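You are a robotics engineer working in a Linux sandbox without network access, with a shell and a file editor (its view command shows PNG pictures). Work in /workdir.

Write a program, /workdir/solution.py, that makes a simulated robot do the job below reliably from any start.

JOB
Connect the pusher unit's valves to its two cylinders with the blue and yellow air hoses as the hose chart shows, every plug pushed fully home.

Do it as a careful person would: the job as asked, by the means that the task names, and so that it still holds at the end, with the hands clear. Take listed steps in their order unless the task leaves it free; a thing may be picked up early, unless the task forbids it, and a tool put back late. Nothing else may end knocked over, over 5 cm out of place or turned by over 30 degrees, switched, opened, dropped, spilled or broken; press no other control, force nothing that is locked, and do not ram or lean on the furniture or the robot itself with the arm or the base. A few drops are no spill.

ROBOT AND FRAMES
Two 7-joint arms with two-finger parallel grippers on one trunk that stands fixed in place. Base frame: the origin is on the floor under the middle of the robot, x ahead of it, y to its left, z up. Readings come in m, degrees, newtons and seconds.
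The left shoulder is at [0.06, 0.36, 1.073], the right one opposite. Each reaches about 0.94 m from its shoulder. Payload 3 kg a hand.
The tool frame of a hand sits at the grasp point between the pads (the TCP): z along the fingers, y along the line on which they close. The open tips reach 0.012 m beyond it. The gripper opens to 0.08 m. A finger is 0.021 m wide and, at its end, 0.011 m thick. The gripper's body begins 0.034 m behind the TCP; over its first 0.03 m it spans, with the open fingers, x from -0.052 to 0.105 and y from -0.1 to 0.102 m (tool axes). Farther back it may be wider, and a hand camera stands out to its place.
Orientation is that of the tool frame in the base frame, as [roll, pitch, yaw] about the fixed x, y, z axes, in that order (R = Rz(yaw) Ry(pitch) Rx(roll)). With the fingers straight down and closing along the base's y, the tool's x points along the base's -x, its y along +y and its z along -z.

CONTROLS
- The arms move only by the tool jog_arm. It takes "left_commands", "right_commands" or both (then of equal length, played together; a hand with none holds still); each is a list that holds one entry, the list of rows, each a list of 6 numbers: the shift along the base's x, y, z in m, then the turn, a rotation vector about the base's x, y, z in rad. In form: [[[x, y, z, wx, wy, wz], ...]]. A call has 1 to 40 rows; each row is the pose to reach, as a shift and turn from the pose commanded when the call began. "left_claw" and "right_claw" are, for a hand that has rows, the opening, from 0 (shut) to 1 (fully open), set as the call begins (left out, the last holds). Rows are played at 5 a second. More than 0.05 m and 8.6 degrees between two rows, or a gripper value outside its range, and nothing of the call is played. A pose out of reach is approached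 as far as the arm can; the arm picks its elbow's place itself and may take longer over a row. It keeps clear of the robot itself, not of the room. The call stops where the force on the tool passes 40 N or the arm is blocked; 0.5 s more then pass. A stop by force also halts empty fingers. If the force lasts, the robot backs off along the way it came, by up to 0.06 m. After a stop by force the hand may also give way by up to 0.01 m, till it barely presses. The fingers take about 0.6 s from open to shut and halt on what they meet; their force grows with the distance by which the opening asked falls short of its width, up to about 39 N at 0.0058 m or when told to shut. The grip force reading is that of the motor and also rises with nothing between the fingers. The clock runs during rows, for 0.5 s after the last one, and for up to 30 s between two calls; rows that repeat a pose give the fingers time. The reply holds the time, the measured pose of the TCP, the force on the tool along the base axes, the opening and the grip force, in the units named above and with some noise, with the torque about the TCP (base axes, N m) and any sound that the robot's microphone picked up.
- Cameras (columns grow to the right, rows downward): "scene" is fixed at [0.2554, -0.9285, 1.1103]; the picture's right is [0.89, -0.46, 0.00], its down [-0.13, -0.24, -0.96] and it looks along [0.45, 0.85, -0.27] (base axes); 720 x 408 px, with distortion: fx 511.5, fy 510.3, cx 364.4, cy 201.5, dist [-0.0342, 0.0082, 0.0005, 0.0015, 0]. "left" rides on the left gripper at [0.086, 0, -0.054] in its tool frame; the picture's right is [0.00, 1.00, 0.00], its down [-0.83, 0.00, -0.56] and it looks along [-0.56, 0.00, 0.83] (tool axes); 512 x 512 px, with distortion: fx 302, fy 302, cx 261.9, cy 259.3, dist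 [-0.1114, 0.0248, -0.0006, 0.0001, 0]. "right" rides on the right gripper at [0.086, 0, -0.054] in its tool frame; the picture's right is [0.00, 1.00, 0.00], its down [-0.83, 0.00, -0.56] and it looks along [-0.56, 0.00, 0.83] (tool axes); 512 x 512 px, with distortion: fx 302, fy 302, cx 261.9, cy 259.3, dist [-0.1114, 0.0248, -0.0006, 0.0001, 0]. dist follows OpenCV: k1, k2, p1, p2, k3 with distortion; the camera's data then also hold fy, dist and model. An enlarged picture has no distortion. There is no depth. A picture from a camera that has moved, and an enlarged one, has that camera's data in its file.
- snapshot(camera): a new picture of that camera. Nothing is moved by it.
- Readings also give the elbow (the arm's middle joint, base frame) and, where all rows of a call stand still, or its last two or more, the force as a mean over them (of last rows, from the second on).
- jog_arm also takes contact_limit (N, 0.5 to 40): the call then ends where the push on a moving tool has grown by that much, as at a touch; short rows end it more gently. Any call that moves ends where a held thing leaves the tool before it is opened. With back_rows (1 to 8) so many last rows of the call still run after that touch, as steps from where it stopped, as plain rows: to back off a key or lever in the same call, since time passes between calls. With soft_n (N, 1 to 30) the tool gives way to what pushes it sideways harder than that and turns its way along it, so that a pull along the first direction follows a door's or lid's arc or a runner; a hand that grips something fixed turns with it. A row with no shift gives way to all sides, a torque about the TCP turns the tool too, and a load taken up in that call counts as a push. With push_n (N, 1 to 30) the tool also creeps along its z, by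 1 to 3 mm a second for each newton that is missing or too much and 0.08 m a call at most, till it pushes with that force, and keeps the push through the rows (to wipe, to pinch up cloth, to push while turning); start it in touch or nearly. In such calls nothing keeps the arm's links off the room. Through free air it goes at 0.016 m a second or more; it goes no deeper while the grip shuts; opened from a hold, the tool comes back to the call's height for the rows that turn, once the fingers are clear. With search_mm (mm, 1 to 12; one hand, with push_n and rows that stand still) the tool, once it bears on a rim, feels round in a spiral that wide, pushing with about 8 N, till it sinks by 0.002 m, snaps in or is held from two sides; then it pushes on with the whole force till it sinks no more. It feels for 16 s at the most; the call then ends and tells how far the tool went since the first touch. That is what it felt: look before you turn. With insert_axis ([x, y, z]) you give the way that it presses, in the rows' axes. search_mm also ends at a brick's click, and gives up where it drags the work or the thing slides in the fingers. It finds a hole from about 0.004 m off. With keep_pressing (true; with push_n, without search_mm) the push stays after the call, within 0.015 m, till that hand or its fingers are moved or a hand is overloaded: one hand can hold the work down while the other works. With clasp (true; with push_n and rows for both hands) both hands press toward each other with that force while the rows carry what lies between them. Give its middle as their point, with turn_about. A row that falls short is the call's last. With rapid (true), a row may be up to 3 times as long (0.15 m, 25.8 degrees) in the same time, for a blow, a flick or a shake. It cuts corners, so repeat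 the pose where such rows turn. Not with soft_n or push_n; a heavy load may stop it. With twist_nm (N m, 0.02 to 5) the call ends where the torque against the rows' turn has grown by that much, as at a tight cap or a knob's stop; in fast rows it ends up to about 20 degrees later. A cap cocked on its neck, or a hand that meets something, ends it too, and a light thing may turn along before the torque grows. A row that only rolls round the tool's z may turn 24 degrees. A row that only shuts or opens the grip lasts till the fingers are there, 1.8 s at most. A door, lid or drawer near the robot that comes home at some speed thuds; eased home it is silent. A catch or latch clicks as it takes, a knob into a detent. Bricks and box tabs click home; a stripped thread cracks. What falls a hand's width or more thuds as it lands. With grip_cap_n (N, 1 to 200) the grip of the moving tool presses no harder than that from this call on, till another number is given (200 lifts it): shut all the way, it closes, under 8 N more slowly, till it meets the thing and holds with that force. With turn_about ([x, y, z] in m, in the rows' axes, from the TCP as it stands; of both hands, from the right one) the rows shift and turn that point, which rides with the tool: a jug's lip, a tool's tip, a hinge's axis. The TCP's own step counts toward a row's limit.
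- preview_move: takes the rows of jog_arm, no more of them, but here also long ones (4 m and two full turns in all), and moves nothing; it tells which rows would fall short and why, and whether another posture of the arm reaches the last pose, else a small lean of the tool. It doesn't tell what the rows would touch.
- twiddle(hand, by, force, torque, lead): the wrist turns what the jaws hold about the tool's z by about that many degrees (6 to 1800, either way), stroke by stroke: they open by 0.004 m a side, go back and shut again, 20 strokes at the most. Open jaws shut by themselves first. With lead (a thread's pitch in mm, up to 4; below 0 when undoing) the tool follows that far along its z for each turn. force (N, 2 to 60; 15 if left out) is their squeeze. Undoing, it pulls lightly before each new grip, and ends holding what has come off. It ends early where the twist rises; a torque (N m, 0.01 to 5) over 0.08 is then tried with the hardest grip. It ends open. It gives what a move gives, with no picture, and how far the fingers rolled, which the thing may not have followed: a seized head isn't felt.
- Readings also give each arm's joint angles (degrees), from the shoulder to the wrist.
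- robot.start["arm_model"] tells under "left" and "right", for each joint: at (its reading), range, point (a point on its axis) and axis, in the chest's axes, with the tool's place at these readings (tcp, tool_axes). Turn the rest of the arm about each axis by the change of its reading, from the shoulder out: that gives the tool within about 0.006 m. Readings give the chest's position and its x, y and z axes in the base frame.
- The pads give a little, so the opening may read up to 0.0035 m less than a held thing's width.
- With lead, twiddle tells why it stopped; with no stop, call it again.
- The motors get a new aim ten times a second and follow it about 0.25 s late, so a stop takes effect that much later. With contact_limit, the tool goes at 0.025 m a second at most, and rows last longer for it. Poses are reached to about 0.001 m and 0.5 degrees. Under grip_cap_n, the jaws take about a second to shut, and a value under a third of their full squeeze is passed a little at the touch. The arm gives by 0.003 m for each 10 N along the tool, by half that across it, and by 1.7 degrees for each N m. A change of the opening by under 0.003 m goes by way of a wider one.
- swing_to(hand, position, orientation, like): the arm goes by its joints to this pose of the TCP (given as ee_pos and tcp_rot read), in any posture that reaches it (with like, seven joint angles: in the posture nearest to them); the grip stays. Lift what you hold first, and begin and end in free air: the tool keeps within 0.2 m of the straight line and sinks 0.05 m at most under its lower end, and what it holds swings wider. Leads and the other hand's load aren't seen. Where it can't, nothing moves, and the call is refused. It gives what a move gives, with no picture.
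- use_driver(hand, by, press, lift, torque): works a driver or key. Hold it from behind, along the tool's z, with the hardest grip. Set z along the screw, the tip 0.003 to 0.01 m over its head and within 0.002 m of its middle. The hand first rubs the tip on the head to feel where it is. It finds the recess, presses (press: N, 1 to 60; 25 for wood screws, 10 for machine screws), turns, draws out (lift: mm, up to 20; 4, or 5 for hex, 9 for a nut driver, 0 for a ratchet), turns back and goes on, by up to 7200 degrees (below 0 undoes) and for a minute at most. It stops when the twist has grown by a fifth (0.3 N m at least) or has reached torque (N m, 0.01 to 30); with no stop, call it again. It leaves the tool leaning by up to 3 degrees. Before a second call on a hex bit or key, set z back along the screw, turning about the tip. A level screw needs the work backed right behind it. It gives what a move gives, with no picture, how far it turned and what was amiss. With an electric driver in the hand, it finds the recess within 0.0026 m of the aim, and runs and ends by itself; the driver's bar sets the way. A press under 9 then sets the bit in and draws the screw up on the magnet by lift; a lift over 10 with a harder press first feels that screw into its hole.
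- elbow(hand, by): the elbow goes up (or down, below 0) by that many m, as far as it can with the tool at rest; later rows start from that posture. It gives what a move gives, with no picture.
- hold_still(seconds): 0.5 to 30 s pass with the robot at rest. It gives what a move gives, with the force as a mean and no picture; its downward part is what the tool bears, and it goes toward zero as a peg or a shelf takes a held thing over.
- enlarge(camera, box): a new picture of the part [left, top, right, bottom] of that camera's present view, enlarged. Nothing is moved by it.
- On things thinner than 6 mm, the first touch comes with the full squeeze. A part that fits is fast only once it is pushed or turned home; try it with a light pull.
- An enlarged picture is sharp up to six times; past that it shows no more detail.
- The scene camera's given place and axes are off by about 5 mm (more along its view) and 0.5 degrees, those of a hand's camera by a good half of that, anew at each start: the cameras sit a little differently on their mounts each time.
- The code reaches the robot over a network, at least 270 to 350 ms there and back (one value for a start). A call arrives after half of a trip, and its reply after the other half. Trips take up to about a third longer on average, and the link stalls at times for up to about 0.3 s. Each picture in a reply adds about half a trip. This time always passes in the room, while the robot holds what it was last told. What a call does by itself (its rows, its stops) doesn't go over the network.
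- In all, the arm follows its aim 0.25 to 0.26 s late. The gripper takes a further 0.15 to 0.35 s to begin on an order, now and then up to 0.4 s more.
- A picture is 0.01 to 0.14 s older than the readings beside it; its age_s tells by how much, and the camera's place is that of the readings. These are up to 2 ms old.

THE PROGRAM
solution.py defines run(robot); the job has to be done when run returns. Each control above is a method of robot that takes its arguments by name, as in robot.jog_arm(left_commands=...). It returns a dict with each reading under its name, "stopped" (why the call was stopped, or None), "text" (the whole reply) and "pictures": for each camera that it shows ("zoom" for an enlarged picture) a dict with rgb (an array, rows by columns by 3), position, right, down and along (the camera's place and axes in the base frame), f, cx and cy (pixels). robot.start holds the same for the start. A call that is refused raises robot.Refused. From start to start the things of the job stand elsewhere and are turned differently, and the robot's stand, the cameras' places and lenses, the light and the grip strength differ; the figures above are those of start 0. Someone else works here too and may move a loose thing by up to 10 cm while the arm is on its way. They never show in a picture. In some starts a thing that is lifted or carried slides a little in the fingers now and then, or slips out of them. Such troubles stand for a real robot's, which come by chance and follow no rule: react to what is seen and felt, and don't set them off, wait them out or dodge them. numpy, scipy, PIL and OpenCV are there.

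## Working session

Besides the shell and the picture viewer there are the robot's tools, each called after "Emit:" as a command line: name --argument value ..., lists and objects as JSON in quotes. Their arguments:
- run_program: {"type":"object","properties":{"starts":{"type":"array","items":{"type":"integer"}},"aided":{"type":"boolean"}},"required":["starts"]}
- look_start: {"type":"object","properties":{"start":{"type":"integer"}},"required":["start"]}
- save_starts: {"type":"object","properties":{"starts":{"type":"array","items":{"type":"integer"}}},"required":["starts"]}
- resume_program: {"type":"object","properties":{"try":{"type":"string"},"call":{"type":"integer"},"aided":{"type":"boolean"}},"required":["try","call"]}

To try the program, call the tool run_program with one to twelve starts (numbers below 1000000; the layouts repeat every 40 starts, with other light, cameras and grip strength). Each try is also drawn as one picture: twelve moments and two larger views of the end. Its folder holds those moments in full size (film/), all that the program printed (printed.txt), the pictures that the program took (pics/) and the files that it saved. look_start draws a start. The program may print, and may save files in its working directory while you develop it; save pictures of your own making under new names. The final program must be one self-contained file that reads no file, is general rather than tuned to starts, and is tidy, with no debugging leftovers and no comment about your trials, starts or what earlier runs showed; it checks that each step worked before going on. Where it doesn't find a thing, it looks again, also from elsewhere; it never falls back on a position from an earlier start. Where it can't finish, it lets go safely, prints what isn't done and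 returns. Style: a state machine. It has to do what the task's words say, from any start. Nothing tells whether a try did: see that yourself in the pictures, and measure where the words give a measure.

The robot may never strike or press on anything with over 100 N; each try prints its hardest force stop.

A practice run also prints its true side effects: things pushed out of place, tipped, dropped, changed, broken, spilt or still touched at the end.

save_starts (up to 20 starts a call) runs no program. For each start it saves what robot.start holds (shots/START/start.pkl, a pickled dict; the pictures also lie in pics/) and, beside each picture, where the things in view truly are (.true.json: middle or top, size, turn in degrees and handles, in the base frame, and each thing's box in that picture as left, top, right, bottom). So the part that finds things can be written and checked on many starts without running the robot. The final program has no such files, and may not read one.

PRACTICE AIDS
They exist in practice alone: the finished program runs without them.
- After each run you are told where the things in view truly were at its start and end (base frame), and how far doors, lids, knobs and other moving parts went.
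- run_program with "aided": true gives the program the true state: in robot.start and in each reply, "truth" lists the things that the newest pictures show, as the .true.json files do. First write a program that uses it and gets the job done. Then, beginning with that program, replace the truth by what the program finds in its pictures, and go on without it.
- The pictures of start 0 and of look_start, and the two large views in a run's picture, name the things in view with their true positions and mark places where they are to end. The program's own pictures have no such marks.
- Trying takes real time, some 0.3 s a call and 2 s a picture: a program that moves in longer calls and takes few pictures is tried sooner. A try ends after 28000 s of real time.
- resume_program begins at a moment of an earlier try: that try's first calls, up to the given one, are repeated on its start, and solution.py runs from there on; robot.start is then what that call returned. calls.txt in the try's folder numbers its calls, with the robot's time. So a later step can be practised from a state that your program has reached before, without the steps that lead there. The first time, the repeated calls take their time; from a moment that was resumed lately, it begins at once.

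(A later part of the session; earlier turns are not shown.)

```bash
cd /workdir; cat src/b2_hoses.py
```

```text
# ---------------------------------------------------------------- finding plugs

@dataclass
class Plug:
    """front is the middle of the barrel's front face; heading and pitch (degrees) point to the stem's tip."""
    colour: int
    front: np.ndarray
    heading: float
    pitch: float = 0.0
    quality: float = 0.0
    port: str = None

    @property
    def frame(self):
        return Frame(self.front, turn("z", self.heading) @ turn("y", -self.pitch))

    def along(self, distance):
        return self.front + np.multiply.outer(distance, direction(self.heading, self.pitch))

    def moved(self, motion):
        axis = motion.R @ direction(self.heading, self.pitch)
        return Plug(self.colour, motion.outer(self.front), np.degrees(np.arctan2(axis[1], axis[0])),
                    np.degrees(np.arcsin(np.clip(axis[2], -1, 1))), self.quality)


def barrel_outline(view, plug, count=56):
    """Points on the barrel's outline in this view, in the plug's frame, and the outward normals in the picture."""
    angles = np.linspace(0, 2 * np.pi, 32, endpoint=False)
    rims = np.concatenate([np.c_[np.full(32, -back), radius * np.cos(angles), radius * np.sin(angles)]
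                           for back, radius in ((0, BARREL_R), (SHOULDER, BARREL_R), (BARREL, NECK_R))])
    pixels = view.project(plug.frame.outer(rims))
    hull = cv2.convexHull(pixels.astype(np.float32), returnPoints=False).ravel()
    hull = np.r_[hull, hull[0]]
    run = np.r_[0, np.cumsum(np.linalg.norm(np.diff(pixels[hull], axis=0), axis=1))]
    stations = (np.arange(count) + 0.5) / count * run[-1]
    points = np.stack([np.interp(stations, run, rims[hull, k]) for k in range(3)], -1)
    edge = view.project(plug.frame.outer(points))
    tangent = np.roll(edge, -1, 0) - np.roll(edge, 1, 0)
    normals = tangent[:, ::-1] * [1, -1] / (np.linalg.norm(tangent, axis=1, keepdims=True) + 1e-9)
    return points, normals * np.sign(((edge - edge.mean(0)) * normals).sum())


def outline_contrast(views, plug, places, axes, band):
    """For each trial pose near the plug's: how much more colour lies just inside its outline than just outside."""
    total, weight = np.zeros(len(places)), 1e-6
    for view in views:
        points, normals = barrel_outline(view, plug)
        seen = sample(view.clear, view.project(plug.frame.outer(points))) > 0.99
        if seen.mean() < 0.5:
            continue
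        pixels = view.project(places[:, None] + np.einsum("bij,nj->bni", axes, points[seen]))
        reach = max(band / view.pixel_size(plug.front), 2.0)
        for share in (0.3, 0.65, 1.0):
            offset = share * reach * normals[seen]
            mask = view.masks[plug.colour]
            total += (sample(mask, pixels - offset) - sample(mask, pixels + offset)).sum(1)
            weight += seen.sum()
    return total / weight


def fit_plug(views, plug, spread, band=0.003, rounds=7, trials=160):
    """Moves the plug till its outline fits the views. spread: how far to search along, across and up (m),
    and in heading and pitch (degrees)."""
    rng = np.random.default_rng(0)
    pivot = SHOULDER / 2
    root = np.diag(np.array(spread, float))
    for k in range(rounds):
        noise = rng.standard_normal((trials // 2, 5)) @ root
        steps = np.r_[noise, -noise]
        angles = np.c_[-plug.pitch - steps[:, 4], plug.heading + steps[:, 3]]
        axes = Rotation.from_euler("yz", angles, degrees=True).as_matrix()
        middles = plug.along(-pivot) + steps[:, :3] @ turn("z", plug.heading).T
        contrast = outline_contrast(views, plug, middles + pivot * axes[:, :, 0], axes, band * 0.87 ** k)
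        elite = steps[np.argsort(-contrast)[:trials // 8]]
        step = elite.mean(0)
        root = np.r_[elite - step, 0.7 * step[None].repeat(len(elite), 0)] / np.sqrt(len(elite))
        root = np.linalg.qr(root, mode="r")
        middle = plug.along(-pivot) + turn("z", plug.heading) @ step[:3]
        heading, pitch = wrap(plug.heading + step[3]), plug.pitch + step[4]
        plug = Plug(plug.colour, middle + pivot * direction(heading, pitch), heading, pitch)
    plug.quality = outline_contrast(views, plug, plug.front[None], plug.frame.R[None], band)[0]
    return plug


def fit_held_plug(view, plug):
    """How a plug sits between the fingers, seen from behind: sideways, up and in pitch, by its outline's edges."""
    points, normals = barrel_outline(view, plug, 72)
    rgb = cv2.GaussianBlur(view.rgb.astype(np.float32), (0, 0), 1.0)
    inward = normals / view.pixel_size(plug.front)
    pivot = np.array([-SHOULDER / 2, 0, 0])
    best = np.zeros(3)
    for scale in (1.0, 0.3):
        steps = best + scale * box_corners(np.linspace(-0.0024, 0.0024, 13), np.linspace(-0.005, 0.005, 31),
                                           np.linspace(-15, 15, 21))
        axes = Rotation.from_euler("y", -steps[:, 2:], degrees=True).as_matrix()
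        moved = np.einsum("bij,nj->bni", axes, points - pivot) + pivot + np.c_[0 * steps[:, 0], steps[:, :2]][:, None]
        pixels = view.project(plug.frame.outer(moved))
        inner, outer = (sample(rgb, pixels + side * 0.0004 * scale ** 0.5 * inward) for side in (-1, 1))
        edge = np.linalg.norm(inner - outer, axis=-1) / (np.linalg.norm(inner + outer, axis=-1) / 2 + 30)
        coloured = sample(view.masks[plug.colour], pixels - 0.0012 * inward)
        score = (np.tanh(edge / 0.35) * (0.3 + 0.7 * coloured)).mean(1)
        k = np.argmax(score - 8 * np.abs(steps[:, 1]) - 0.003 * np.abs(steps[:, 2]))
        best = steps[k]
    middle = plug.frame.outer(pivot + [0, *best[:2]])
    pitch = plug.pitch + best[2]
    return Plug(plug.colour, middle - pivot[0] * direction(plug.heading, pitch), plug.heading, pitch, score[k])


class Volume:
    """For each cell of the space over the table and each colour: how badly a hose there would fit the views."""
    ORIGIN = np.array([-0.32, -0.48, TABLE + TUBE_R])
    CELL = np.array([0.0015, 0.0015, 0.003])
    SHAPE = (232, 640, 30)
    UNSEEN = 0.9

    def __init__(self, views):
        nx, ny, nz = self.SHAPE
        coarse = np.stack(np.meshgrid(np.arange(nx // 4) * 4 + 1.5, np.arange(ny // 4) * 4 + 1.5, [0.0],
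                                      indexing="ij"), -1)[:, :, 0]
        total = np.zeros((nz, nx, ny, 3), np.float32)
        for view in views:
            own = [cv2.GaussianBlur(mask, (0, 0), 1.0) for mask in view.masks]
            costs = [-np.log(0.1 + 0.9 * np.maximum(own[c], 0.35 * own[1 - c])) for c in (BLUE, YELLOW)]
            layers = (np.dstack(costs + [np.ones_like(view.clear)]) * view.clear[..., None]).astype(np.float32)
            for z in range(nz):
                pixels = view.project(self.ORIGIN + (coarse + [0, 0, z]) * self.CELL).astype(np.float32)
                total[z] += cv2.remap(layers, cv2.resize(pixels, (ny, nx)), None, cv2.INTER_LINEAR)
        self.cost = [(total[..., c] + 0.15 * self.UNSEEN) / (total[..., 2] + 0.15) for c in (BLUE, YELLOW)]

    def at(self, colour, points):
        cells = np.round((points - self.ORIGIN) / self.CELL).astype(int)
        kept = np.clip(cells, 0, np.array(self.SHAPE) - 1)
        return np.where((cells == kept).all(-1), self.cost[colour][kept[..., 2], kept[..., 0], kept[..., 1]], 2.3)


def plug_template(heading):
    """Weights around a barrel's front, seen from above: colour on the barrel and its tube, none beside and ahead."""
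    ticks = np.arange(-30, 31) * Volume.CELL[0]
    x, y = np.meshgrid(ticks, ticks, indexing="ij")
    c, s, _ = direction(heading)
    along, across = x * c + y * s, np.abs(y * c - x * s)
    parts = [(0.45, -0.022, -0.002, 0.003, 0.006), (0.35, -0.028, -0.001, 0, 0.003), (0.2, -0.042, -0.032, 0, 0.002),
             (-0.35, -0.024, 0, 0.0095, 0.0125), (-0.35, 0.004, 0.011, 0, 0.006), (-0.2, -0.041, -0.034, 0.0055, 0.009)]
    template = np.zeros(x.shape, np.float32)
    for weight, back, ahead, inner, outer in parts:
        part = (along > back) & (along < ahead) & (across >= inner) & (across < outer)
        template += weight * part / part.sum()
    return template


def filled_ports(views):
    """The ports from which a barrel is seen to stick out."""
    filled = set()
    for name, (_, colour) in PORTS.items():
        barrel = Plug(colour, port_place(name), 0.0).along(np.linspace(-0.008, -0.026, 5))
        seen = np.array([sample(view.clear, view.project(barrel)) for view in views])
        coloured = np.array([sample(view.masks[colour], view.project(barrel)) for view in views])
        if np.median((seen * coloured).sum(0) / (seen.sum(0) + 0.15)) > 0.45:
            filled.add(name)
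    return filled


def find_plugs(views, volume, bench, colour):
    """Everything that looks like a plug of this colour, in a port or not, the best first."""
    headings, levels = np.arange(0, 360, 12), (1, 3, 6, 9)
    templates = [plug_template(heading) for heading in headings]
    match = np.array([[cv2.filter2D(np.exp(-volume.cost[colour][z]), -1, template) for template in templates]
                      for z in levels]).reshape(-1, *Volume.SHAPE[:2])
    best, which = match.max(0), match.argmax(0)
    peaks = np.argwhere((best >= cv2.dilate(best, np.ones((7, 7)))) & (best > 0.42))
    plugs = [Plug(colour, port_place(name), 0.0, quality=1.0, port=name) for name in PORTS
             if PORTS[name][1] == colour and name in bench.filled]
    guesses = []
    places = Volume.ORIGIN[:2] + Volume.CELL[:2] * peaks
    peaks = peaks[(bench.table_margin(places) > -0.008) | (np.abs(places[:, 1]) < 0.3)]
    for i, j in sorted(peaks.tolist(), key=lambda cell: -best[cell[0], cell[1]])[:16]:
        level, k = divmod(which[i, j], len(headings))
        guess = Plug(colour, Volume.ORIGIN + Volume.CELL * [i, j, levels[level] + 0.5], wrap(headings[k]))
        if guess.front[0] < 0.012 and all(np.linalg.norm(guess.along(-0.012) - plug.along(-0.012)) > 0.018
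                                          for plug in plugs):
            guesses.append(guess)
    fits = [fit_plug(views, guess, (0.002, 0.0012, 0.002, 5, 4), rounds=6, trials=128) for guess in guesses]
    for plug in sorted(fits, key=lambda fit: -fit.quality):
        new = all(np.linalg.norm(plug.along(-0.012) - other.along(-0.012)) > 0.009
                  or abs(wrap(plug.heading - other.heading)) > 60 for other in plugs)
        taken = any(other.port and np.linalg.norm(plug.along(-0.012) - other.along(-0.016)) < 0.014 for other in plugs)
        if new and not taken and plug.quality > 0.2:
            plugs.append(plug)
    return plugs


# ---------------------------------------------------------------- following hoses

# A hose is described by evenly spaced nodes. The first four and the last four lie on the plugs.
NODES, LINK = 35, 0.0122
PLUG_NODES = np.array([0.0064, -0.0058, -0.018, -BARREL])       # their places ahead of the barrel's front
GRIP_NODES = (2, NODES - 3)


@dataclass
class Hose:
    """path runs along the tube from the first plug; the second plug is None if it was not found."""
    plugs: tuple
    path: np.ndarray
    cost: float
    doubtful: bool = False      # another pairing of the plugs fits the views nearly as well
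    burdens: tuple = ()         # for each crossing: the node, the other hose and the chance that it lies on top

    @property
    def colour(self):
        return self.plugs[0].colour

    @property
    def ports(self):
        return tuple(plug and plug.port for plug in self.plugs)

    def reversed(self):
        return Hose(self.plugs[::-1], self.path[::-1], self.cost, self.doubtful)

    def contradicts(self, other):
        """Whether the other hose joins just one of this one's plugs to a different plug."""
        if not all(self.plugs + other.plugs):
            return False
        return sum(np.linalg.norm(p.along(-0.012) - q.along(-0.012)) < 0.009
                   for p in self.plugs for q in other.plugs) == 1

    def nodes(self):
        """Where the far part was not seen, it is taken to run straight on."""
        first, second = self.plugs
        onward = self.path[-1] - self.path[-2]
        line = np.r_[first.along(PLUG_NODES[3:]), self.path[1:-1],
                     second.along(PLUG_NODES[3:]) if second else [self.path[-1] + 80 * onward]]
        run = np.r_[0, np.cumsum(np.linalg.norm(np.diff(line, axis=0), axis=1))]
        stations = np.linspace(0, run[-1], NODES - 6) if second else LINK * np.arange(NODES - 3)
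        tube = np.stack([np.interp(stations, run, line[:, k]) for k in range(3)], -1)
        return np.concatenate([first.along(PLUG_NODES[:3]), tube] + ([second.along(PLUG_NODES[2::-1])] if second else []))


TRACE_STEP = 0.006


def best_per_cell(cells, cost, keep):
    """Indices of the cheapest states in each cell, so many at the most."""
    key = np.round(cells).astype(np.int64) @ (1009 ** np.arange(cells.shape[1]))
    order = np.lexsort((cost, key))
    first = np.r_[True, np.diff(key[order]) != 0]
    rank = np.arange(len(order)) - np.maximum.accumulate(np.where(first, np.arange(len(order)), 0))
    return order[rank < keep]


def follow_tube(volume, plug, others):
    """Beam search along the tube: the best way to each of the other plugs at a hose's length, and the best
    way with no plug at its end."""
    bends = np.array([(a, b) for a in (-28, -17, -10, -6, -2.5, 0, 2.5, 6, 10, 17, 28) for b in (-6, 0, 6)], float)
    bend_cost = 0.25 * (bends[:, 0] / 12) ** 2 + 0.06 * (bends[:, 1] / 6) ** 2
    shifts = np.array([[0, y, z] for y in (-0.0015, 0, 0.0015) for z in (-0.002, 0, 0.002)])
    paths = plug.frame.outer(shifts + [-BARREL, 0, 0])[:, None]
    angles = np.tile([plug.heading + 180.0, -0.5 * plug.pitch], (len(paths), 1))
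    cost = np.zeros(len(paths))
    full = round(TUBE / TRACE_STEP)
    hoses, loose = {}, None
    for n in range(1, full + 4):
        parent = np.repeat(np.arange(len(paths)), len(bends))
        angles = (angles[:, None] + bends).reshape(-1, 2)
        points = paths[parent, -1] + TRACE_STEP * direction(angles[:, 0], angles[:, 1])
        lying = points[:, 2] < Volume.ORIGIN[2]
        points[lying, 2], angles[lying, 1] = Volume.ORIGIN[2], 0.0
        cost = ((cost[:, None] + bend_cost).ravel() + volume.at(plug.colour, points)
                + 2.0 * (points[:, 2] - Volume.ORIGIN[2]))
        kept = np.flatnonzero(cost < cost.min() + 9)
        kept = kept[best_per_cell(np.c_[points / [0.002, 0.002, 0.004], angles / [5, 12]][kept], cost[kept], 1)]
        kept = kept[best_per_cell(points[kept, :2] / 0.012, cost[kept], 60)]
        kept = kept[np.argsort(cost[kept])[:500]]
        paths, angles, cost = np.concatenate([paths[parent[kept]], points[kept, None]], 1), angles[kept], cost[kept]
        given_up = cost[0] + 0.55 * (full - n) + 14
        if n <= full and (loose is None or given_up < loose.cost):
            loose = Hose((plug, None), paths[0], given_up)
        if cost[0] > 40:
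            break
        if n < full - 3:
            continue
        for k, other in enumerate(others):
            gap = np.linalg.norm(paths[:, -1] - other.along(-BARREL), axis=1)
            total = (cost * full / n + (gap / 0.004) ** 2 + (wrap(angles[:, 0] - other.heading) / 25) ** 2
                     + ((n - full) * TRACE_STEP / 0.007) ** 2)
            if k not in hoses or total.min() < hoses[k].cost:
                hoses[k] = Hose((plug, other), paths[total.argmin()], total.min())
    return [hose for hose in hoses.values() if hose.cost < 45] + [loose]


def crossings(views, hose, other):
    """Where the hose crosses the other one, and the chance that it lies underneath."""
    lines = [np.stack([np.interp(np.arange(0, NODES - 1, 0.125), np.arange(NODES), axis) for axis in each.nodes().T], -1)
             for each in (hose, other)]
    gaps, nearest = cKDTree(lines[1][:, :2]).query(lines[0][:, :2])
    for i in np.flatnonzero((gaps < 0.003) & (gaps <= minimum_filter1d(gaps, 41))):
        pieces = [line[max(at - 8, 0):at + 9] for line, at in zip(lines, (i, nearest[i]))]
        evidence = (lines[1][nearest[i], 2] - lines[0][i, 2]) / 0.004
        if hose.colour != other.colour:
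            covered = [np.mean([(sample(view.masks[1 - each.colour] - view.masks[each.colour], view.project(piece))).max()
                                for view in views]) for each, piece in zip((hose, other), pieces)]
            evidence += 3 * (covered[0] - covered[1])
        yield i / 8, other, 0.5 + 0.5 * np.tanh(evidence)


def ways_from(volume, plug, plugs, filled):
    """The hoses that may start at this plug. A finished one can only lead to the partner port."""
    finished = [other for other in plugs if other.port and PARTNER[other.port] in filled]
    if not any(plug is other for other in finished):
        return follow_tube(volume, plug, [other for other in plugs
                                          if not any(other is taken for taken in finished + [plug])])
    partners = [other for other in finished if other.port == PARTNER[plug.port]]
    *traced, loose = follow_tube(volume, plug, partners)
    return traced or [Hose((plug, partners[0]), loose.path, 45.0, doubtful=True) if partners else loose]


def find_hoses(views, bench):
    """The two hoses of each colour that explain the views best; fewer if they are not to be seen."""
    volume = Volume(views)
    found = []
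    for colour in (BLUE, YELLOW):
        plugs = find_plugs(views, volume, bench, colour)[:14]
        options = [hose for plug in plugs for hose in ways_from(volume, plug, plugs, bench.filled)]
        for hose in options:
            hose.cost += sum(25 * max(0.6 - (plug.quality if plug else 0.3), 0) for plug in hose.plugs)
        options = [hose for hose in options if hose.cost < 44 or hose.ports[0]]
        choices = [(hose.cost + 55, [hose]) for hose in options]
        for a, b in combinations(options, 2):
            if all(np.linalg.norm(p.along(-0.012) - q.along(-0.012)) > 0.009
                   for p in a.plugs for q in b.plugs if p and q):
                shared = (cKDTree(a.path).query(b.path)[0] < 0.0035).sum()
                choices.append((a.cost + b.cost + 0.4 * shared, [a, b]))
        choices = [(cost - 100 * sum(bool(port) for hose in hoses for port in hose.ports), hoses)
                   for cost, hoses in choices]
        best_cost, best = min(choices, key=lambda choice: choice[0], default=(0, []))
        for hose in best:
            hose.doubtful |= any(hose.contradicts(other) for cost, hoses in choices if cost < best_cost + 7
                                 for other in hoses)
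        found += [hose.reversed() if hose.ports[1] and not hose.ports[0] else hose for hose in best]
    for hose in found:
        hose.burdens = [crossing for other in found if other is not hose for crossing in crossings(views, hose, other)]
    return found


def still_there(view, hose, node):
    """Whether the view shows the hose's colour along the piece around this node."""
    piece = hose.nodes()[max(node - 4, 1):min(node + 5, NODES - 1)]
    pixels = view.project(piece)
    seen = sample(view.clear, pixels) > 0.5
    slack = 2 * int(0.003 / view.pixel_size(piece.mean(0))) + 1
    colour = sample(cv2.dilate(view.masks[hose.colour], np.ones((slack, slack))), pixels[seen])
    return not seen.any() or np.mean(colour > 0.5) > 0.6
```

```bash
cd /workdir; cat dev/probe2.py dev/reh.py dev/ed.py; cat dev/logv.py
```

```text
def _carry(self):
    arm=self.arm; p=arm.pose
    arm.move(at_height(p,0.25),step=0.02,rest=0); self.robot.snapshot(camera='scene')
    arm.move(at_height(p,0.31),step=0.01,rest=0); self.robot.snapshot(camera='scene')
    arm.move(at_height(p,0.37),step=0.006,rest=0)
    arm.move([-0.12,-0.05,0.37,-28,20],step=0.012)
    for k in range(4): self.robot.snapshot(camera='scene'); _say('snap',arm.pose)
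    arm.move([-0.12,-0.05,0.37,-28,-20],step=0.012,rest=10)
    for k in range(3): self.robot.snapshot(camera='scene')
    import pickle; pickle.dump((arm.work.p,arm.work.R),open('work.pkl','wb'))
    y=PORTS[self.step.port][0]; s=side_of(self.step.port)
    arm.move([-0.17,y+s*0.2,0.37,-90*s,-20],step=0.012,rest=10)
    u=np.linspace(0,np.pi/2,12)
    arm.move(*[[-0.17,y+s*(0.2-0.2*np.sin(a)),0.05+0.32*np.cos(a),-90*s,-20+40*a/np.pi*2] for a in u],step=0.02)
    self.robot.snapshot(camera='scene')
    self.steps=100
    return _c0(self)
_c0=Job.carry; _carry.__name__='carry'; Job.carry=_carry
def _choose(self,t):
    return max([c for c in self.connections() if c.port in VALVES],key=lambda c:-c.grip[0]-len(c.hose.burdens))
Planner.choose=_choose
_d0=Job.descend; _T=[(0.0055,0.0,0),(0.0055,0.009,0),(0.0065,0.009,0),(0.0055,0.009,20),(0.0055,0.0,20)]
def _descend(self):
    if not _T: return _d0(self)
    arm=self.arm; g=self.step.grip.copy()
    while _T:
        h,o,t=_T.pop(0); g[4]=t; g[2]=touch_height(t)+self.table_error+h
        arm.move(at_height(g,g[2]+0.01),step=0.01); arm.settle(g,contact_limit=5); arm.set_opening(o); w=[arm.width]
        e=at_height(g,0.0); e[:2]+=0.03*direction(g[3])[:2]; e[3]+=10
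        arm.move(at_height(g,0.0),e,step=0.01); w.append(arm.width); arm.move(at_height(g,0.0),g,step=0.01); w.append(arm.width); arm.set_opening(GAP)
        print('high',h,o,t,w,arm.reply['right_grip_force'])
    return self.release
_descend.__name__='descend'; Job.descend=_descend
# usage: reh.py NAME first last : rehearses the planner on made-up layouts; reh.py NAME show K [first last]
import os; os.environ['OMP_NUM_THREADS']='1'; os.environ['OPENBLAS_NUM_THREADS']='1'
from sim import *
import cv2,glob; cv2.setNumThreads(1)
from io_ import *
_V=[]
def views():
    if not _V:
        for d,rgb in pickle.load(open('dev/views.pkl','rb')):
            v=L.View(dict(rgb=rgb,f=d['K'][0,0],fy=d['K'][1,1],cx=d['K'][0,2],cy=d['K'][1,2],dist=d['dist']),L.Frame(*d['cam']),L.Frame(*d['tool'])); v.hide_hand(d['width']); v.classify(d['gains']); _V.append(v)
    return _V
_B={}
def bench(uy,filled):
    k=(uy,frozenset(filled))
    if k not in _B: _B.clear(); _B[k]=L.Bench(views(),np.array([0.06-0.7955,-0.36-uy,0.2975]),set(filled))
    return _B[k]
def start(seed):
    rng=np.random.default_rng(seed); S=Sim(lam=rng.uniform(0.085,0.105),plug=rng.uniform(3.5,6),mu=rng.uniform(0.3,0.45)); uy=rng.choice([-0.18,-0.13])
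    while True:
        N=[]; order=rng.permutation(4)
        for h in range(4):
            while True:
                hd=np.radians(rng.choice([4,22])*rng.uniform(-1,1)*1.2); bend=rng.choice([0.05,0.05,0.9])*rng.uniform(-1,1)
                a=hd+bend*np.clip(np.linspace(-1.2,1.2,34),-1,1)/2; n=np.r_[[[0,0]],np.cumsum(L.LINK*np.c_[np.sin(a),np.cos(a)],0)]
                n+=[rng.uniform(-0.22,-0.04),rng.uniform(-0.12,0.14)]-n.mean(0)
                if -0.228<n[:,0].min() and n[:,0].max()<-0.012 and all(np.linalg.norm(n[[2,-3]][:,None]-m[:,:2],axis=-1).min()>0.011 and np.linalg.norm(m[[2,-3]][:,None,:2]-n,axis=-1).min()>0.011
                    and (np.linalg.norm(n[:,None]-m[:,:2],axis=-1).min(1)<0.012).sum()<12 for m in N): break
            N.append(np.c_[n,np.full(35,T+0.008+0.007*order[h])])
        S.set(N,[(None,None)]*4); S.wait(0.8); n=S.nodes()
        if n[...,0].min()>-0.235: return S,uy,rng
def perceive(S,rng):
    N=S.nodes(); H=[]; ix=[]
    for k,n in enumerate(N):
        n=n+rng.normal(0,[0.0003,0.0003,0.0005]); ports=S.ports[k]; c=k//2; seen=(n[:,2]>T-0.004)&(n[:,0]>-0.32)
        def plug(q,port,ok):
            if port: return L.Plug(c,L.port_place(port),0.,port=port)
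            if not ok: return None
            d=q[0]-q[3]; h=np.degrees(np.arctan2(d[1],d[0])); p=np.degrees(np.arcsin(d[2]/np.linalg.norm(d))); return L.Plug(c,q[2]+0.018*L.direction(h,p),h,p)
        P=[plug(n,ports[0],seen[:4].all() and n[2,0]>-0.275),plug(n[::-1],ports[1],seen[-4:].all() and n[-3,0]>-0.275)]; flip=False
        if (ports[1] and not ports[0]) or P[0] is None: n=n[::-1]; P=P[::-1]; seen=seen[::-1]; flip=True
        if P[0] is None: continue
        path=np.stack([np.interp(np.arange(3,31.1,0.5),np.arange(35),n[:,j]) for j in range(3)],-1)
        if P[1] is None:
            m=np.flatnonzero(~seen); path=path[:max(2*((m[0] if len(m) else 35)-3),4)]
        H.append(L.Hose(tuple(P),path,0)); ix.append((k,flip))
    for h in H:
        h.burdens=[]
        for o in H:
            if o is h: continue
            ln=[np.stack([np.interp(np.arange(0,34,0.125),np.arange(35),ax) for ax in e.nodes().T],-1) for e in (h,o)]
            g,ne=L.cKDTree(ln[1][:,:2]).query(ln[0][:,:2])
            for i in np.flatnonzero((g<0.003)&(g<=L.minimum_filter1d(g,41))): h.burdens.append((i/8,o,0.5+0.5*np.tanh((ln[1][ne[i],2]-ln[0][i,2])/0.004+rng.normal(0,0.4))))
    return H,ix
def code(st):
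    s=bool(st.hose.ports[0])
    if st.kind=='connect': return ('2' if s else 'L' if len(st.via) else '1')+('(%.0f)'%-st.worth if st.worth<-1.5 else '')
    if st.kind=='shift': return 'tpTP'[(st.node in (2,32))+2*s]
    return st.kind[0]
def rehearse(seed,most=50):
    S,uy,rng=start(seed); log=''; rec=[]; tid=[]; end='slow'; cpu=0; prng=np.random.default_rng(0); backs=[]
    for it in range(most):
        filled=[p for h in S.ports for p in h if p]; N=S.nodes()
        if len(filled)==8: end='ok'; break
        if (N[:,:,2].max(1)<T-0.01).any(): end='FELL'; break
        H,ix=perceive(S,rng); t=time.process_time(); P=L.Planner(bench(uy,filled),H,backs,tid,prng); st=P.choose(); cpu+=time.process_time()-t
        rec.append((N,[list(p) for p in S.ports],st and (code(st),st.grip,st.goal if st.goal is not None else L.port_place(st.port),st.worth,P.troubles_now.sum())))
        if st is None: log+='!'; continue
        tid=[] if st.kind=='connect' else tid+[st]; log+=code(st); k,flip=ix[[i for i,h in enumerate(H) if h is st.hose][0]]
        S.step(st.kind,k,34-st.node if flip else st.node,st.grip,st.goal,st.port,st.via)
    rec.append((S.nodes(),S.ports,None))
    return dict(seed=seed,end=end,n=it,log=log,rec=rec,cpu=cpu,uy=uy)
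def sketch(r,i,sc=400):
    N,ports,st=r; im=np.full((int(0.33*sc),int(0.86*sc),3),235,np.uint8); px=lambda p:(int((0.42-p[1])*sc),int((0.02-p[0])*sc))
    cv2.rectangle(im,px((0.03,0.29)),px((0,-0.29)),(90,90,90),-1); cv2.line(im,px((-0.254,.45)),px((-0.254,-.45)),(0,0,0))
    segs=sorted(((n[j,2]+n[j+1,2],k,j) for k,n in enumerate(N) for j in range(34)))
    for _,k,j in segs: cv2.line(im,px(N[k,j]),px(N[k,j+1]),[(200,90,0),(255,170,60),(0,170,220),(0,120,170)][k],5 if j in(1,2,31,32) else 2)
    if st:
        cv2.arrowedLine(im,px(st[1]),px(st[2]),(0,0,255),1,tipLength=0.1); cv2.putText(im,f'{i} {st[0]} w{st[3]:.1f} T{st[4]:.1f}',(3,im.shape[0]-4),0,0.4,(0,0,0))
    return im
def job(a):
    r=rehearse(a[1]); pickle.dump(r,open(f'/tmp/reh/{a[0]}_{a[1]}.pkl','wb')); return r['seed'],r['end'],r['n'],r['log'],r['cpu']
if __name__=='__main__':
    os.makedirs('/tmp/reh',exist_ok=True); name=sys.argv[1]
    if sys.argv[2]=='show':
        ims=[]
        for spec in sys.argv[3:]:
            k,a,b=(list(map(int,spec.split(':')))+[0,99])[:3] if ':' in spec else (int(spec),0,99)
            r=pickle.load(open(f'/tmp/reh/{name}_{k}.pkl','rb')); ims+=[sketch(e,i) for i,e in enumerate(r['rec']) if a<=i<=b]
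            while len(ims)%5: ims.append(ims[-1]*0)
        montage(ims,5,'dev/m.png')
    else:
        import multiprocessing as mp; t=time.time(); R=[]
        with mp.Pool(2) as p:
            for r in p.imap(job,[(name,s) for s in range(int(sys.argv[2]),int(sys.argv[3]))]):
                R.append(r)
                if r[1]!='ok' or r[2]>int(os.environ.get('LONG',0)): print(*r[:4],flush=True)
        n=np.array([r[2] for r in R if r[1]=='ok']); print(name,'ok',len(n),'of',len(R),'fell',sum(r[1]=='FELL' for r in R),'steps 50/90/max',np.percentile(n,[50,90,100]),'mean %.1f'%n.mean(),'plan cpu/step %.1f'%(sum(r[4] for r in R)/sum(r[2] for r in R)),'t %.0f'%(time.time()-t))
def sub(f,*pairs):
    s=open(f).read()
    for a,b in pairs:
        assert s.count(a)==1,(f,a,s.count(a)); s=s.replace(a,b)
    open(f,'w').write(s)
def between(f,a,b,new):
    s=open(f).read(); i=s.index(a); j=s.index(b,i) if b else len(s); open(f,'w').write(s[:i]+new+s[j:])
# usage: logv.py RUN [first last] : one tile for each planned step
import sys,glob,pickle,json; sys.path.insert(0,'/workdir/dev')
import lib as L, numpy as np, cv2
from io_ import *
def load(run):
    LOG,VS=pickle.load(open(run+'/log.pkl','rb'))
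    fs=[f for f in glob.glob(run+'/pics/*.png') if not os.path.basename(f).startswith('000')]
    fs.sort(key=lambda f:int(os.path.basename(f).split('_')[0]))
    def view(i):
        d=VS[i]; p=dict(rgb=cv2.imread(fs[i])[...,::-1].copy(),f=d['K'][0,0],fy=d['K'][1,1],cx=d['K'][0,2],cy=d['K'][1,2],dist=d['dist'])
        v=L.View(p,L.Frame(*d['cam']),L.Frame(*d['tool']))
        if d['hide']: v.hide_hand(d['width'])
        v.classify(d['gains']); return v
    return LOG,view,fs
def hoses(ds): return [L.Hose(tuple(p and L.Plug(**p) for p in d['plugs']),d['path'],d['cost'],d['doubtful']) for d in ds]
if __name__=='__main__':
    run=sys.argv[1]; a,b=(int(sys.argv[2]),int(sys.argv[3])) if len(sys.argv)>3 else (0,99)
    LOG,view,fs=load(run); ims=[]; n=0; last=None; res=0.0018
    def tile(e,st):
        V=[view(i) for i in range(e[1]-4,e[1])]; V.sort(key=lambda v:v.camera.p[1]); H=hoses(e[2])
        im,px=draw(L,V,H,x=(0.03,-0.30),y=(0.42,-0.42),res=res)
        t=f'{n} '+' '.join('%.0f%s'%(h.cost,'?' if h.doubtful else '') for h in H)
        if st:
            g=st[4]; e2=st[5] if st[5] is not None else L.port_place(st[6]); cv2.arrowedLine(im,px(g),px(e2),(0,255,0),2,tipLength=0.08)
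            t+=f' | {st[1]} {g[3]:.0f}>{(st[5][3] if st[5] is not None else 0):.0f} w{st[7]:.1f}'
        cv2.putText(im,t,(3,im.shape[0]-5),0,0.42,(0,0,255),1,cv2.LINE_AA); return im
    for e in LOG:
        if e[0]=='survey': last=e
        if e[0]=='step':
            if a<=n<=b: ims.append(tile(last,e))
            n+=1
    if n<=b: ims.append(tile(last,None))
    montage(ims,4,'/workdir/dev/m.png')
```

```bash
cd /workdir; cat dev/sim.py; ls runs; ls runs/019* runs/017* 2>/dev/null | head -40; df -h /workdir | tail -1
```

```text
# my own rough model of the bench, for rehearsing the planner offline
import sys,time,pickle,os; sys.path.insert(0,'/workdir/dev')
import numpy as np, mujoco, lib as L
from scipy.spatial.transform import Rotation as Rt
NS=14; SL=L.TUBE/NS; T=L.TABLE
def xml(lam=0.11,plug=4.0,mu=0.5,tau=0.02,dt=0.003,roll=0.002,muf=0.7):
    w=0.02; EI=w*9.81*lam**3; k=EI/SL; mp=plug*w*0.043; b=''; eq=''
    def pg(s,x0): return (f'<geom type="capsule" fromto="{x0+s*0.0075} 0 0 {x0+s*0.0235} 0 0" size="0.007" mass="{mp*0.8}" condim="6" friction="{mu} 0.001 {roll}"/>'
                          f'<geom type="capsule" fromto="{x0+s*0.03} 0 0 {x0+s*0.04} 0 0" size="0.003" mass="{mp*0.2}" contype="2" conaffinity="6"/>')
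    for h in range(4):
        b+=f'<body name="h{h}_0"><freejoint/>'+pg(-1,0)
        for i in range(1,NS+2):
            kk=k*(2 if i in(1,NS+1) else 1)
            b+=f'<body name="h{h}_{i}" pos="{0 if i==1 else SL} 0 0"><joint type="ball" stiffness="{kk}" damping="{kk*tau}" armature="{kk*dt*dt*0.5}"/>'
            b+=pg(1,0) if i==NS+1 else f'<geom type="capsule" fromto="0 0 0 {SL} 0 0" size="0.0025" mass="{w*SL}"/>'
        b+='</body>'*(NS+2)
        eq+=''.join(f'<weld name="p{h}_{e}" body1="world" body2="h{h}_{i}" active="false" solref="0.006 1" solimp="0.999 0.9999 0.001"/>' for e,i in enumerate((0,NS+1)))
        eq+=''.join(f'<weld name="g{h}_{i}" body1="hand" body2="h{h}_{i}" active="false" solref="0.006 1" solimp="0.999 0.9999 0.001"/>' for i in range(NS+2))
    fing=''.join(f'<body name="f{s}" gravcomp="1" pos="0 0 1"><freejoint/><geom type="box" size="0.0105 0.0055 0.025" mass="50" friction="{muf}" priority="1" contype="4" conaffinity="0"/></body>' for s in (0,1))
    return f'''<mujoco><option timestep="{dt}" integrator="implicitfast" iterations="12" ls_iterations="8" tolerance="1e-6" jacobian="sparse"/>
<default><geom friction="{mu}" solref="0.007 1" solimp="0.95 0.99 0.001" contype="3" conaffinity="7"/></default>
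<worldbody><geom type="box" pos="0.146 0 {T-0.02}" size="0.4 0.8 0.02" conaffinity="3"/><geom type="plane" pos="0 0 -0.5" size="2 2 1"/>
<geom type="box" pos="0.062 0 0" size="0.06 0.275 0.04" contype="1" conaffinity="1"/><geom type="box" pos="-0.03 0.50 {T}" size="0.11 0.11 0.012"/>
<body name="hand" mocap="true"/>{fing}{b}</worldbody><equality>{eq}</equality></mujoco>'''
def q_(R): return np.roll(Rt.from_matrix(R).as_quat(),1)
class Sim:
    def __init__(s,**k):
        s.m=mujoco.MjModel.from_xml_string(xml(**k)); s.d=mujoco.MjData(s.m)
        s.B=np.array([[s.m.body(f'h{h}_{i}').id for i in range(NS+2)] for h in range(4)]); s.speed=0.2; s.film=None
    def set(s,nodes,ports):
        m,d=s.m,s.d; mujoco.mj_resetData(m,d); s.ports=[list(p) for p in ports]; s.held=None
        for h,n in enumerate(nodes):
            n=np.array(n,float); n[:,2]=np.maximum(n[:,2],T+0.0025); n[[0,1,2,3,-4,-3,-2,-1],2]=np.maximum(n[[0,1,2,3,-4,-3,-2,-1],2],T+0.007)
            p=n[3:-3:2]; dirs=np.r_[[n[3]-n[0]],np.diff(p,axis=0),[n[-1]-n[-4]]]; dirs/=np.linalg.norm(dirs,axis=1,keepdims=True)
            hd=np.degrees(np.arctan2(dirs[0,1],dirs[0,0])); R=L.turn('z',hd)@L.turn('y',-np.degrees(np.arcsin(dirs[0,2])))
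            a=m.jnt_qposadr[m.body_jntadr[s.B[h,0]]]; d.qpos[a:a+3]=p[0]; d.qpos[a+3:a+7]=q_(R); a+=7
            for v in dirs[1:]:
                l=R.T@v; ax=np.cross([1,0,0],l); r=Rt.from_rotvec(ax/(np.linalg.norm(ax)+1e-12)*np.arccos(np.clip(l[0],-1,1))).as_matrix()
                d.qpos[a:a+4]=q_(r); a+=4; R=R@r
        s.pose=np.array([0,0,0.5,0,0.]); s.gap=0.022; s.place(); mujoco.mj_forward(m,d)
        for h in range(4):
            for e in (0,1):
                if s.ports[h][e]: s.seat(h,e,s.ports[h][e])
    def weld(s,name,p,R):
        i=s.m.equality(name).id; s.m.eq_data[i,:3]=0; s.m.eq_data[i,3:6]=p; s.m.eq_data[i,6:10]=q_(R); s.m.eq_data[i,10]=0.05; s.d.eq_active[i]=1; return i
    def seat(s,h,e,port):
        R=s.d.xmat[s.B[h,-e]].reshape(3,3); t=np.array([1. if e else -1,0,0]); ax=np.cross(R[:,0],t)
        s.weld(f'p{h}_{e}',L.port_place(port)-[0.03,0,0],Rt.from_rotvec(ax).as_matrix()@R); s.ports[h][e]=port
    def place(s,dt=None):
        F=L.hand_frame(s.pose); q=q_(F.R); s.d.mocap_pos[0]=F.p; s.d.mocap_quat[:]=q
        for k,sg in ((0,1),(1,-1)):
            p=F.outer(np.array([0,sg*(s.gap/2+0.0055),-0.013])); s.d.qpos[7*k+3:7*k+7]=q; s.d.qvel[6*k:6*k+6]=0
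            if dt: s.d.qvel[6*k:6*k+3]=(p-s.d.qpos[7*k:7*k+3])/dt
            else: s.d.qpos[7*k:7*k+3]=p
    def go(s,pose=None,gap=None,speed=None):
        pose=s.pose if pose is None else np.array(pose,float); gap=s.gap if gap is None else gap; a,g=s.pose.copy(),s.gap; s.place()
        t=max(np.linalg.norm(pose[:3]-a[:3]),abs(pose[3]-a[3])/500,abs(gap-g)*2)/(speed or s.speed); n=int(t/s.m.opt.timestep/2)+1
        for u in np.linspace(0,1,n+1)[1:]:
            s.pose=a+u*(pose-a); s.gap=g+u*(gap-g); s.place(2*s.m.opt.timestep); mujoco.mj_step(s.m,s.d,2)
        s.place()
    def wait(s,t): mujoco.mj_step(s.m,s.d,int(t/s.m.opt.timestep))
    def calm(s):
        for _ in range(60): s.wait(0.015); s.d.qvel[12:]*=0.9
    def nodes(s):
        out=[]
        for h in range(4):
            P=s.d.xpos[s.B[h,1:]]; tube=np.stack([np.interp(np.arange(29)/2,np.arange(15),P[:,k]) for k in range(3)],-1)
            a=-s.d.xmat[s.B[h,0]][::3]; b=s.d.xmat[s.B[h,-1]][::3]; o=(L.PLUG_NODES[:3]+0.03)[:,None]
            out.append(np.r_[P[0]+o*a,tube,P[-1]+o[::-1]*b])
        return np.array(out)
    def take(s,h,node,grip):
        """fingers down at grip, then the hose is held, level if it is a plug"""
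        i=0 if node<4 else NS+1 if node>30 else min((node-3)//2+1,NS); s.gap=L.GAP; s.pose=L.at_height(grip,grip[2]+0.02); s.go(L.at_height(grip,grip[2]+0.0008))
        s.go(gap=0.0155 if i in(0,NS+1) else 0.0075); F=L.hand_frame(s.pose); b=s.B[h,i]
        s.held=s.weld(f'g{h}_{i}',F.inner(s.d.xpos[b]),F.R.T@s.d.xmat[b].reshape(3,3)); return i
    def let_go(s):
        if s.held is not None: s.d.eq_active[s.held]=0; s.held=None; s.go(gap=L.GAP); s.wait(0.15)
        s.go(L.at_height(s.pose,s.pose[2]+0.03)); s.pose[2]=0.5; s.place(); s.wait(0.4)
    def step(s,kind,h,node,grip,goal,port,via=()):
        grip=np.array(grip,float)
        if kind=='rake':
            s.gap=0.; s.pose=L.at_height(grip,grip[2]+0.02); s.go(L.at_height(grip,grip[2]+0.0016)); s.go(L.at_height(goal,goal[2]+0.0016),speed=0.12)
            p=s.pose.copy(); p[:2]+=0.008*L.direction(p[3])[:2]; s.go(p)
        elif kind=='shift':
            s.take(h,node,grip); z=T+0.035; s.go(L.at_height(grip,z))
            for v in list(via)+[goal]: s.go(L.at_height(v,z))
            s.wait(0.1); s.go(L.at_height(goal,goal[2]+0.002))
        else:
            n=s.nodes()[h]; g=L.plug_grip(n[:,:2],node); g[3]=grip[3]+L.wrap(g[3]-grip[3]); g[2]=max(grip[2],g[2]); s.take(h,node,g); z=s.pose[2]-s.nodes()[h,node,2]; y=L.PORTS[port][0]
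            s.go(L.at_height(s.pose,0.035))
            for j,v in enumerate(via):
                s.go(v,speed=0.3 if j<4 else 0.15)
                if j in(1,3): s.calm()
            s.go([-L.STANDOFF-L.GRIP_BACK,y,0.035,0,L.TILT])
            s.go([-0.04,y,z,0,L.TILT]); s.go([-L.GRIP_BACK,y,z,0,L.TILT]); s.seat(h,int(node>2),port)
        s.let_go()
002_start1
004_start0
005_start1
006_start1
007_start13
008_start1
009_start15
009_start19
009_start2
009_start21
009_start36
009_start5
010_start2
011_start19
011_start21
012_start10
012_start11
012_start3
012_start4
012_start6
012_start7
012_start8
012_start9
013_start17
014_start8
015_start10
015_start11
015_start12
015_start14
015_start16
015_start3
015_start4
015_start9
016_start18
016_start20
016_start22
016_start23
016_start24
016_start25
016_start26
016_start27
016_start28
016_start29
017_start7
018_start7
019_start0
019_start26
runs/017_start7:
calls.txt
film.png
log.pkl
log.txt
printed.txt
solution.py
work.pkl

runs/019_start0:
calls.txt
film
film.png
log.pkl
log.txt
pics
printed.txt
solution.py
work.pkl

runs/019_start26:
calls.txt
film
film.png
log.pkl
log.txt
pics
printed.txt
solution.py
work.pkl
/dev/vda        252G  1.7G   80G   3% /
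```

```bash
cd /workdir; cat runs/016_*/log.txt | grep -o "} t [0-9.]* .*" | sed 's/^} t [0-9.]* //; s/[0-9.]\+/N/g' | cut -c1-110 | sort | uniq -c | sort -rn | head -12
for r in runs/016_* runs/015_*; do grep -A3 "^feel_table" $r/log.txt | head -5 | grep play | head -1 | python3 -c "
import sys,re
for l in sys.stdin:
    a=re.findall(r'\[([^\]]*)\]',l); g=eval(a[0]); p=eval(a[2]); print('%.1f'%(1000*(p[2]-g[2]-0.005)),end=' ')"; done; echo; grep -A14 "^carry" runs/019_start0/log.txt | head -30 | cut -c1-220
```

```text
   4066  
     83 stopped in row N (right hand): the force on the tool changed by as much as was asked; the commanded  
     69 stopped in row N (right hand): the force on the tool changed by as much as was asked; the commanded snap
     23 stopped in row N (right hand): the force on the tool changed by as much as was asked; the commanded 
      9 stopped in row N (right hand): it sank and bears again, or is held from two sides; the commanded pos snap
      1 stopped in row N (right hand): the force on the tool passed its limit at N N (the readings are fro 
      1 stopped in row N (right hand): it sank and bears again, or is held from two sides; the commanded pos 
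      1  thud, thud
-0.5 -0.3 -0.8 -0.7 0.3 -1.3 -0.9 -1.0 0.1 -0.4 -0.7 0.1 -1.0 -1.2 0.1 0.0 -0.4 -1.0 
carry (call 81)
   play 82 14 -> [-0.1797, 0.1633, 0.25] [93.4, 20.0] at [-0.1818, 0.164, 0.2517] [93.4, 20.0] w 0.0123 F [-0.4, -0.7, -0.8] {} t 172.8  
   play 83 6 -> [-0.1797, 0.1633, 0.31] [93.4, 20.0] at [-0.1784, 0.1631, 0.3091] [93.4, 20.1] w 0.0123 F [0.6, 0.1, 0.4] {} t 175.2  
   play 84 11 -> [-0.1797, 0.1633, 0.37] [93.4, 20.0] at [-0.1797, 0.1625, 0.3702] [93.3, 20.0] w 0.0123 F [0.4, 0.4, 1.0] {} t 178.7  
   play 85 20 -> [-0.12, -0.05, 0.37] [-28.0, 20.0] at [-0.1205, -0.0497, 0.3697] [-27.9, 19.9] w 0.0123 F [0.2, -0.1, -1.0] {} t 183.5  
snap [ -0.12047389  -0.04966849   0.36972134 -27.89023534  19.90005262]
snap [ -0.12047389  -0.04966849   0.36972134 -27.89023534  19.90005262]
snap [ -0.12047389  -0.04966849   0.36972134 -27.89023534  19.90005262]
snap [ -0.12047389  -0.04966849   0.36972134 -27.89023534  19.90005262]
   play 86 16 -> [-0.12, -0.05, 0.37] [-28.0, -20.0] at [-0.1196, -0.05, 0.3698] [-27.9, -19.8] w 0.0123 F [-0.5, -0.1, -0.3] {} t 189.4  
   play 87 33 -> [-0.17, 0.218, 0.37] [-90.0, -20.0] at [-0.1698, 0.2171, 0.3702] [-89.9, -20.2] w 0.0123 F [0.1, 0.0, -0.6] {} t 198.2  
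   play 88 29 -> [-0.17, 0.018, 0.05] [-90.0, 20.0] at [-0.1706, 0.0182, 0.0494] [-90.0, 19.8] w 0.0123 F [0.2, 0.5, -0.6] {} t 204.8  
   play 89 14 -> [-0.073, 0.018, 0.035] [0.0, 20.0] at [-0.0718, 0.0184, 0.0367] [-0.2, 20.5] w 0.0123 F [-1.0, -0.8, 0.3] {'contact_limit': 10} t 210.6  
inspect (call 89)
   play 90 5 -> [-0.046, 0.018, 0.0199] [0.0, 20.0] at [-0.0463, 0.0179, 0.0177] [-0.3, 19.8] w 0.0123 F [-0.2, 0.0, 0.6] {'contact_limit': 8} t 212.8  
```

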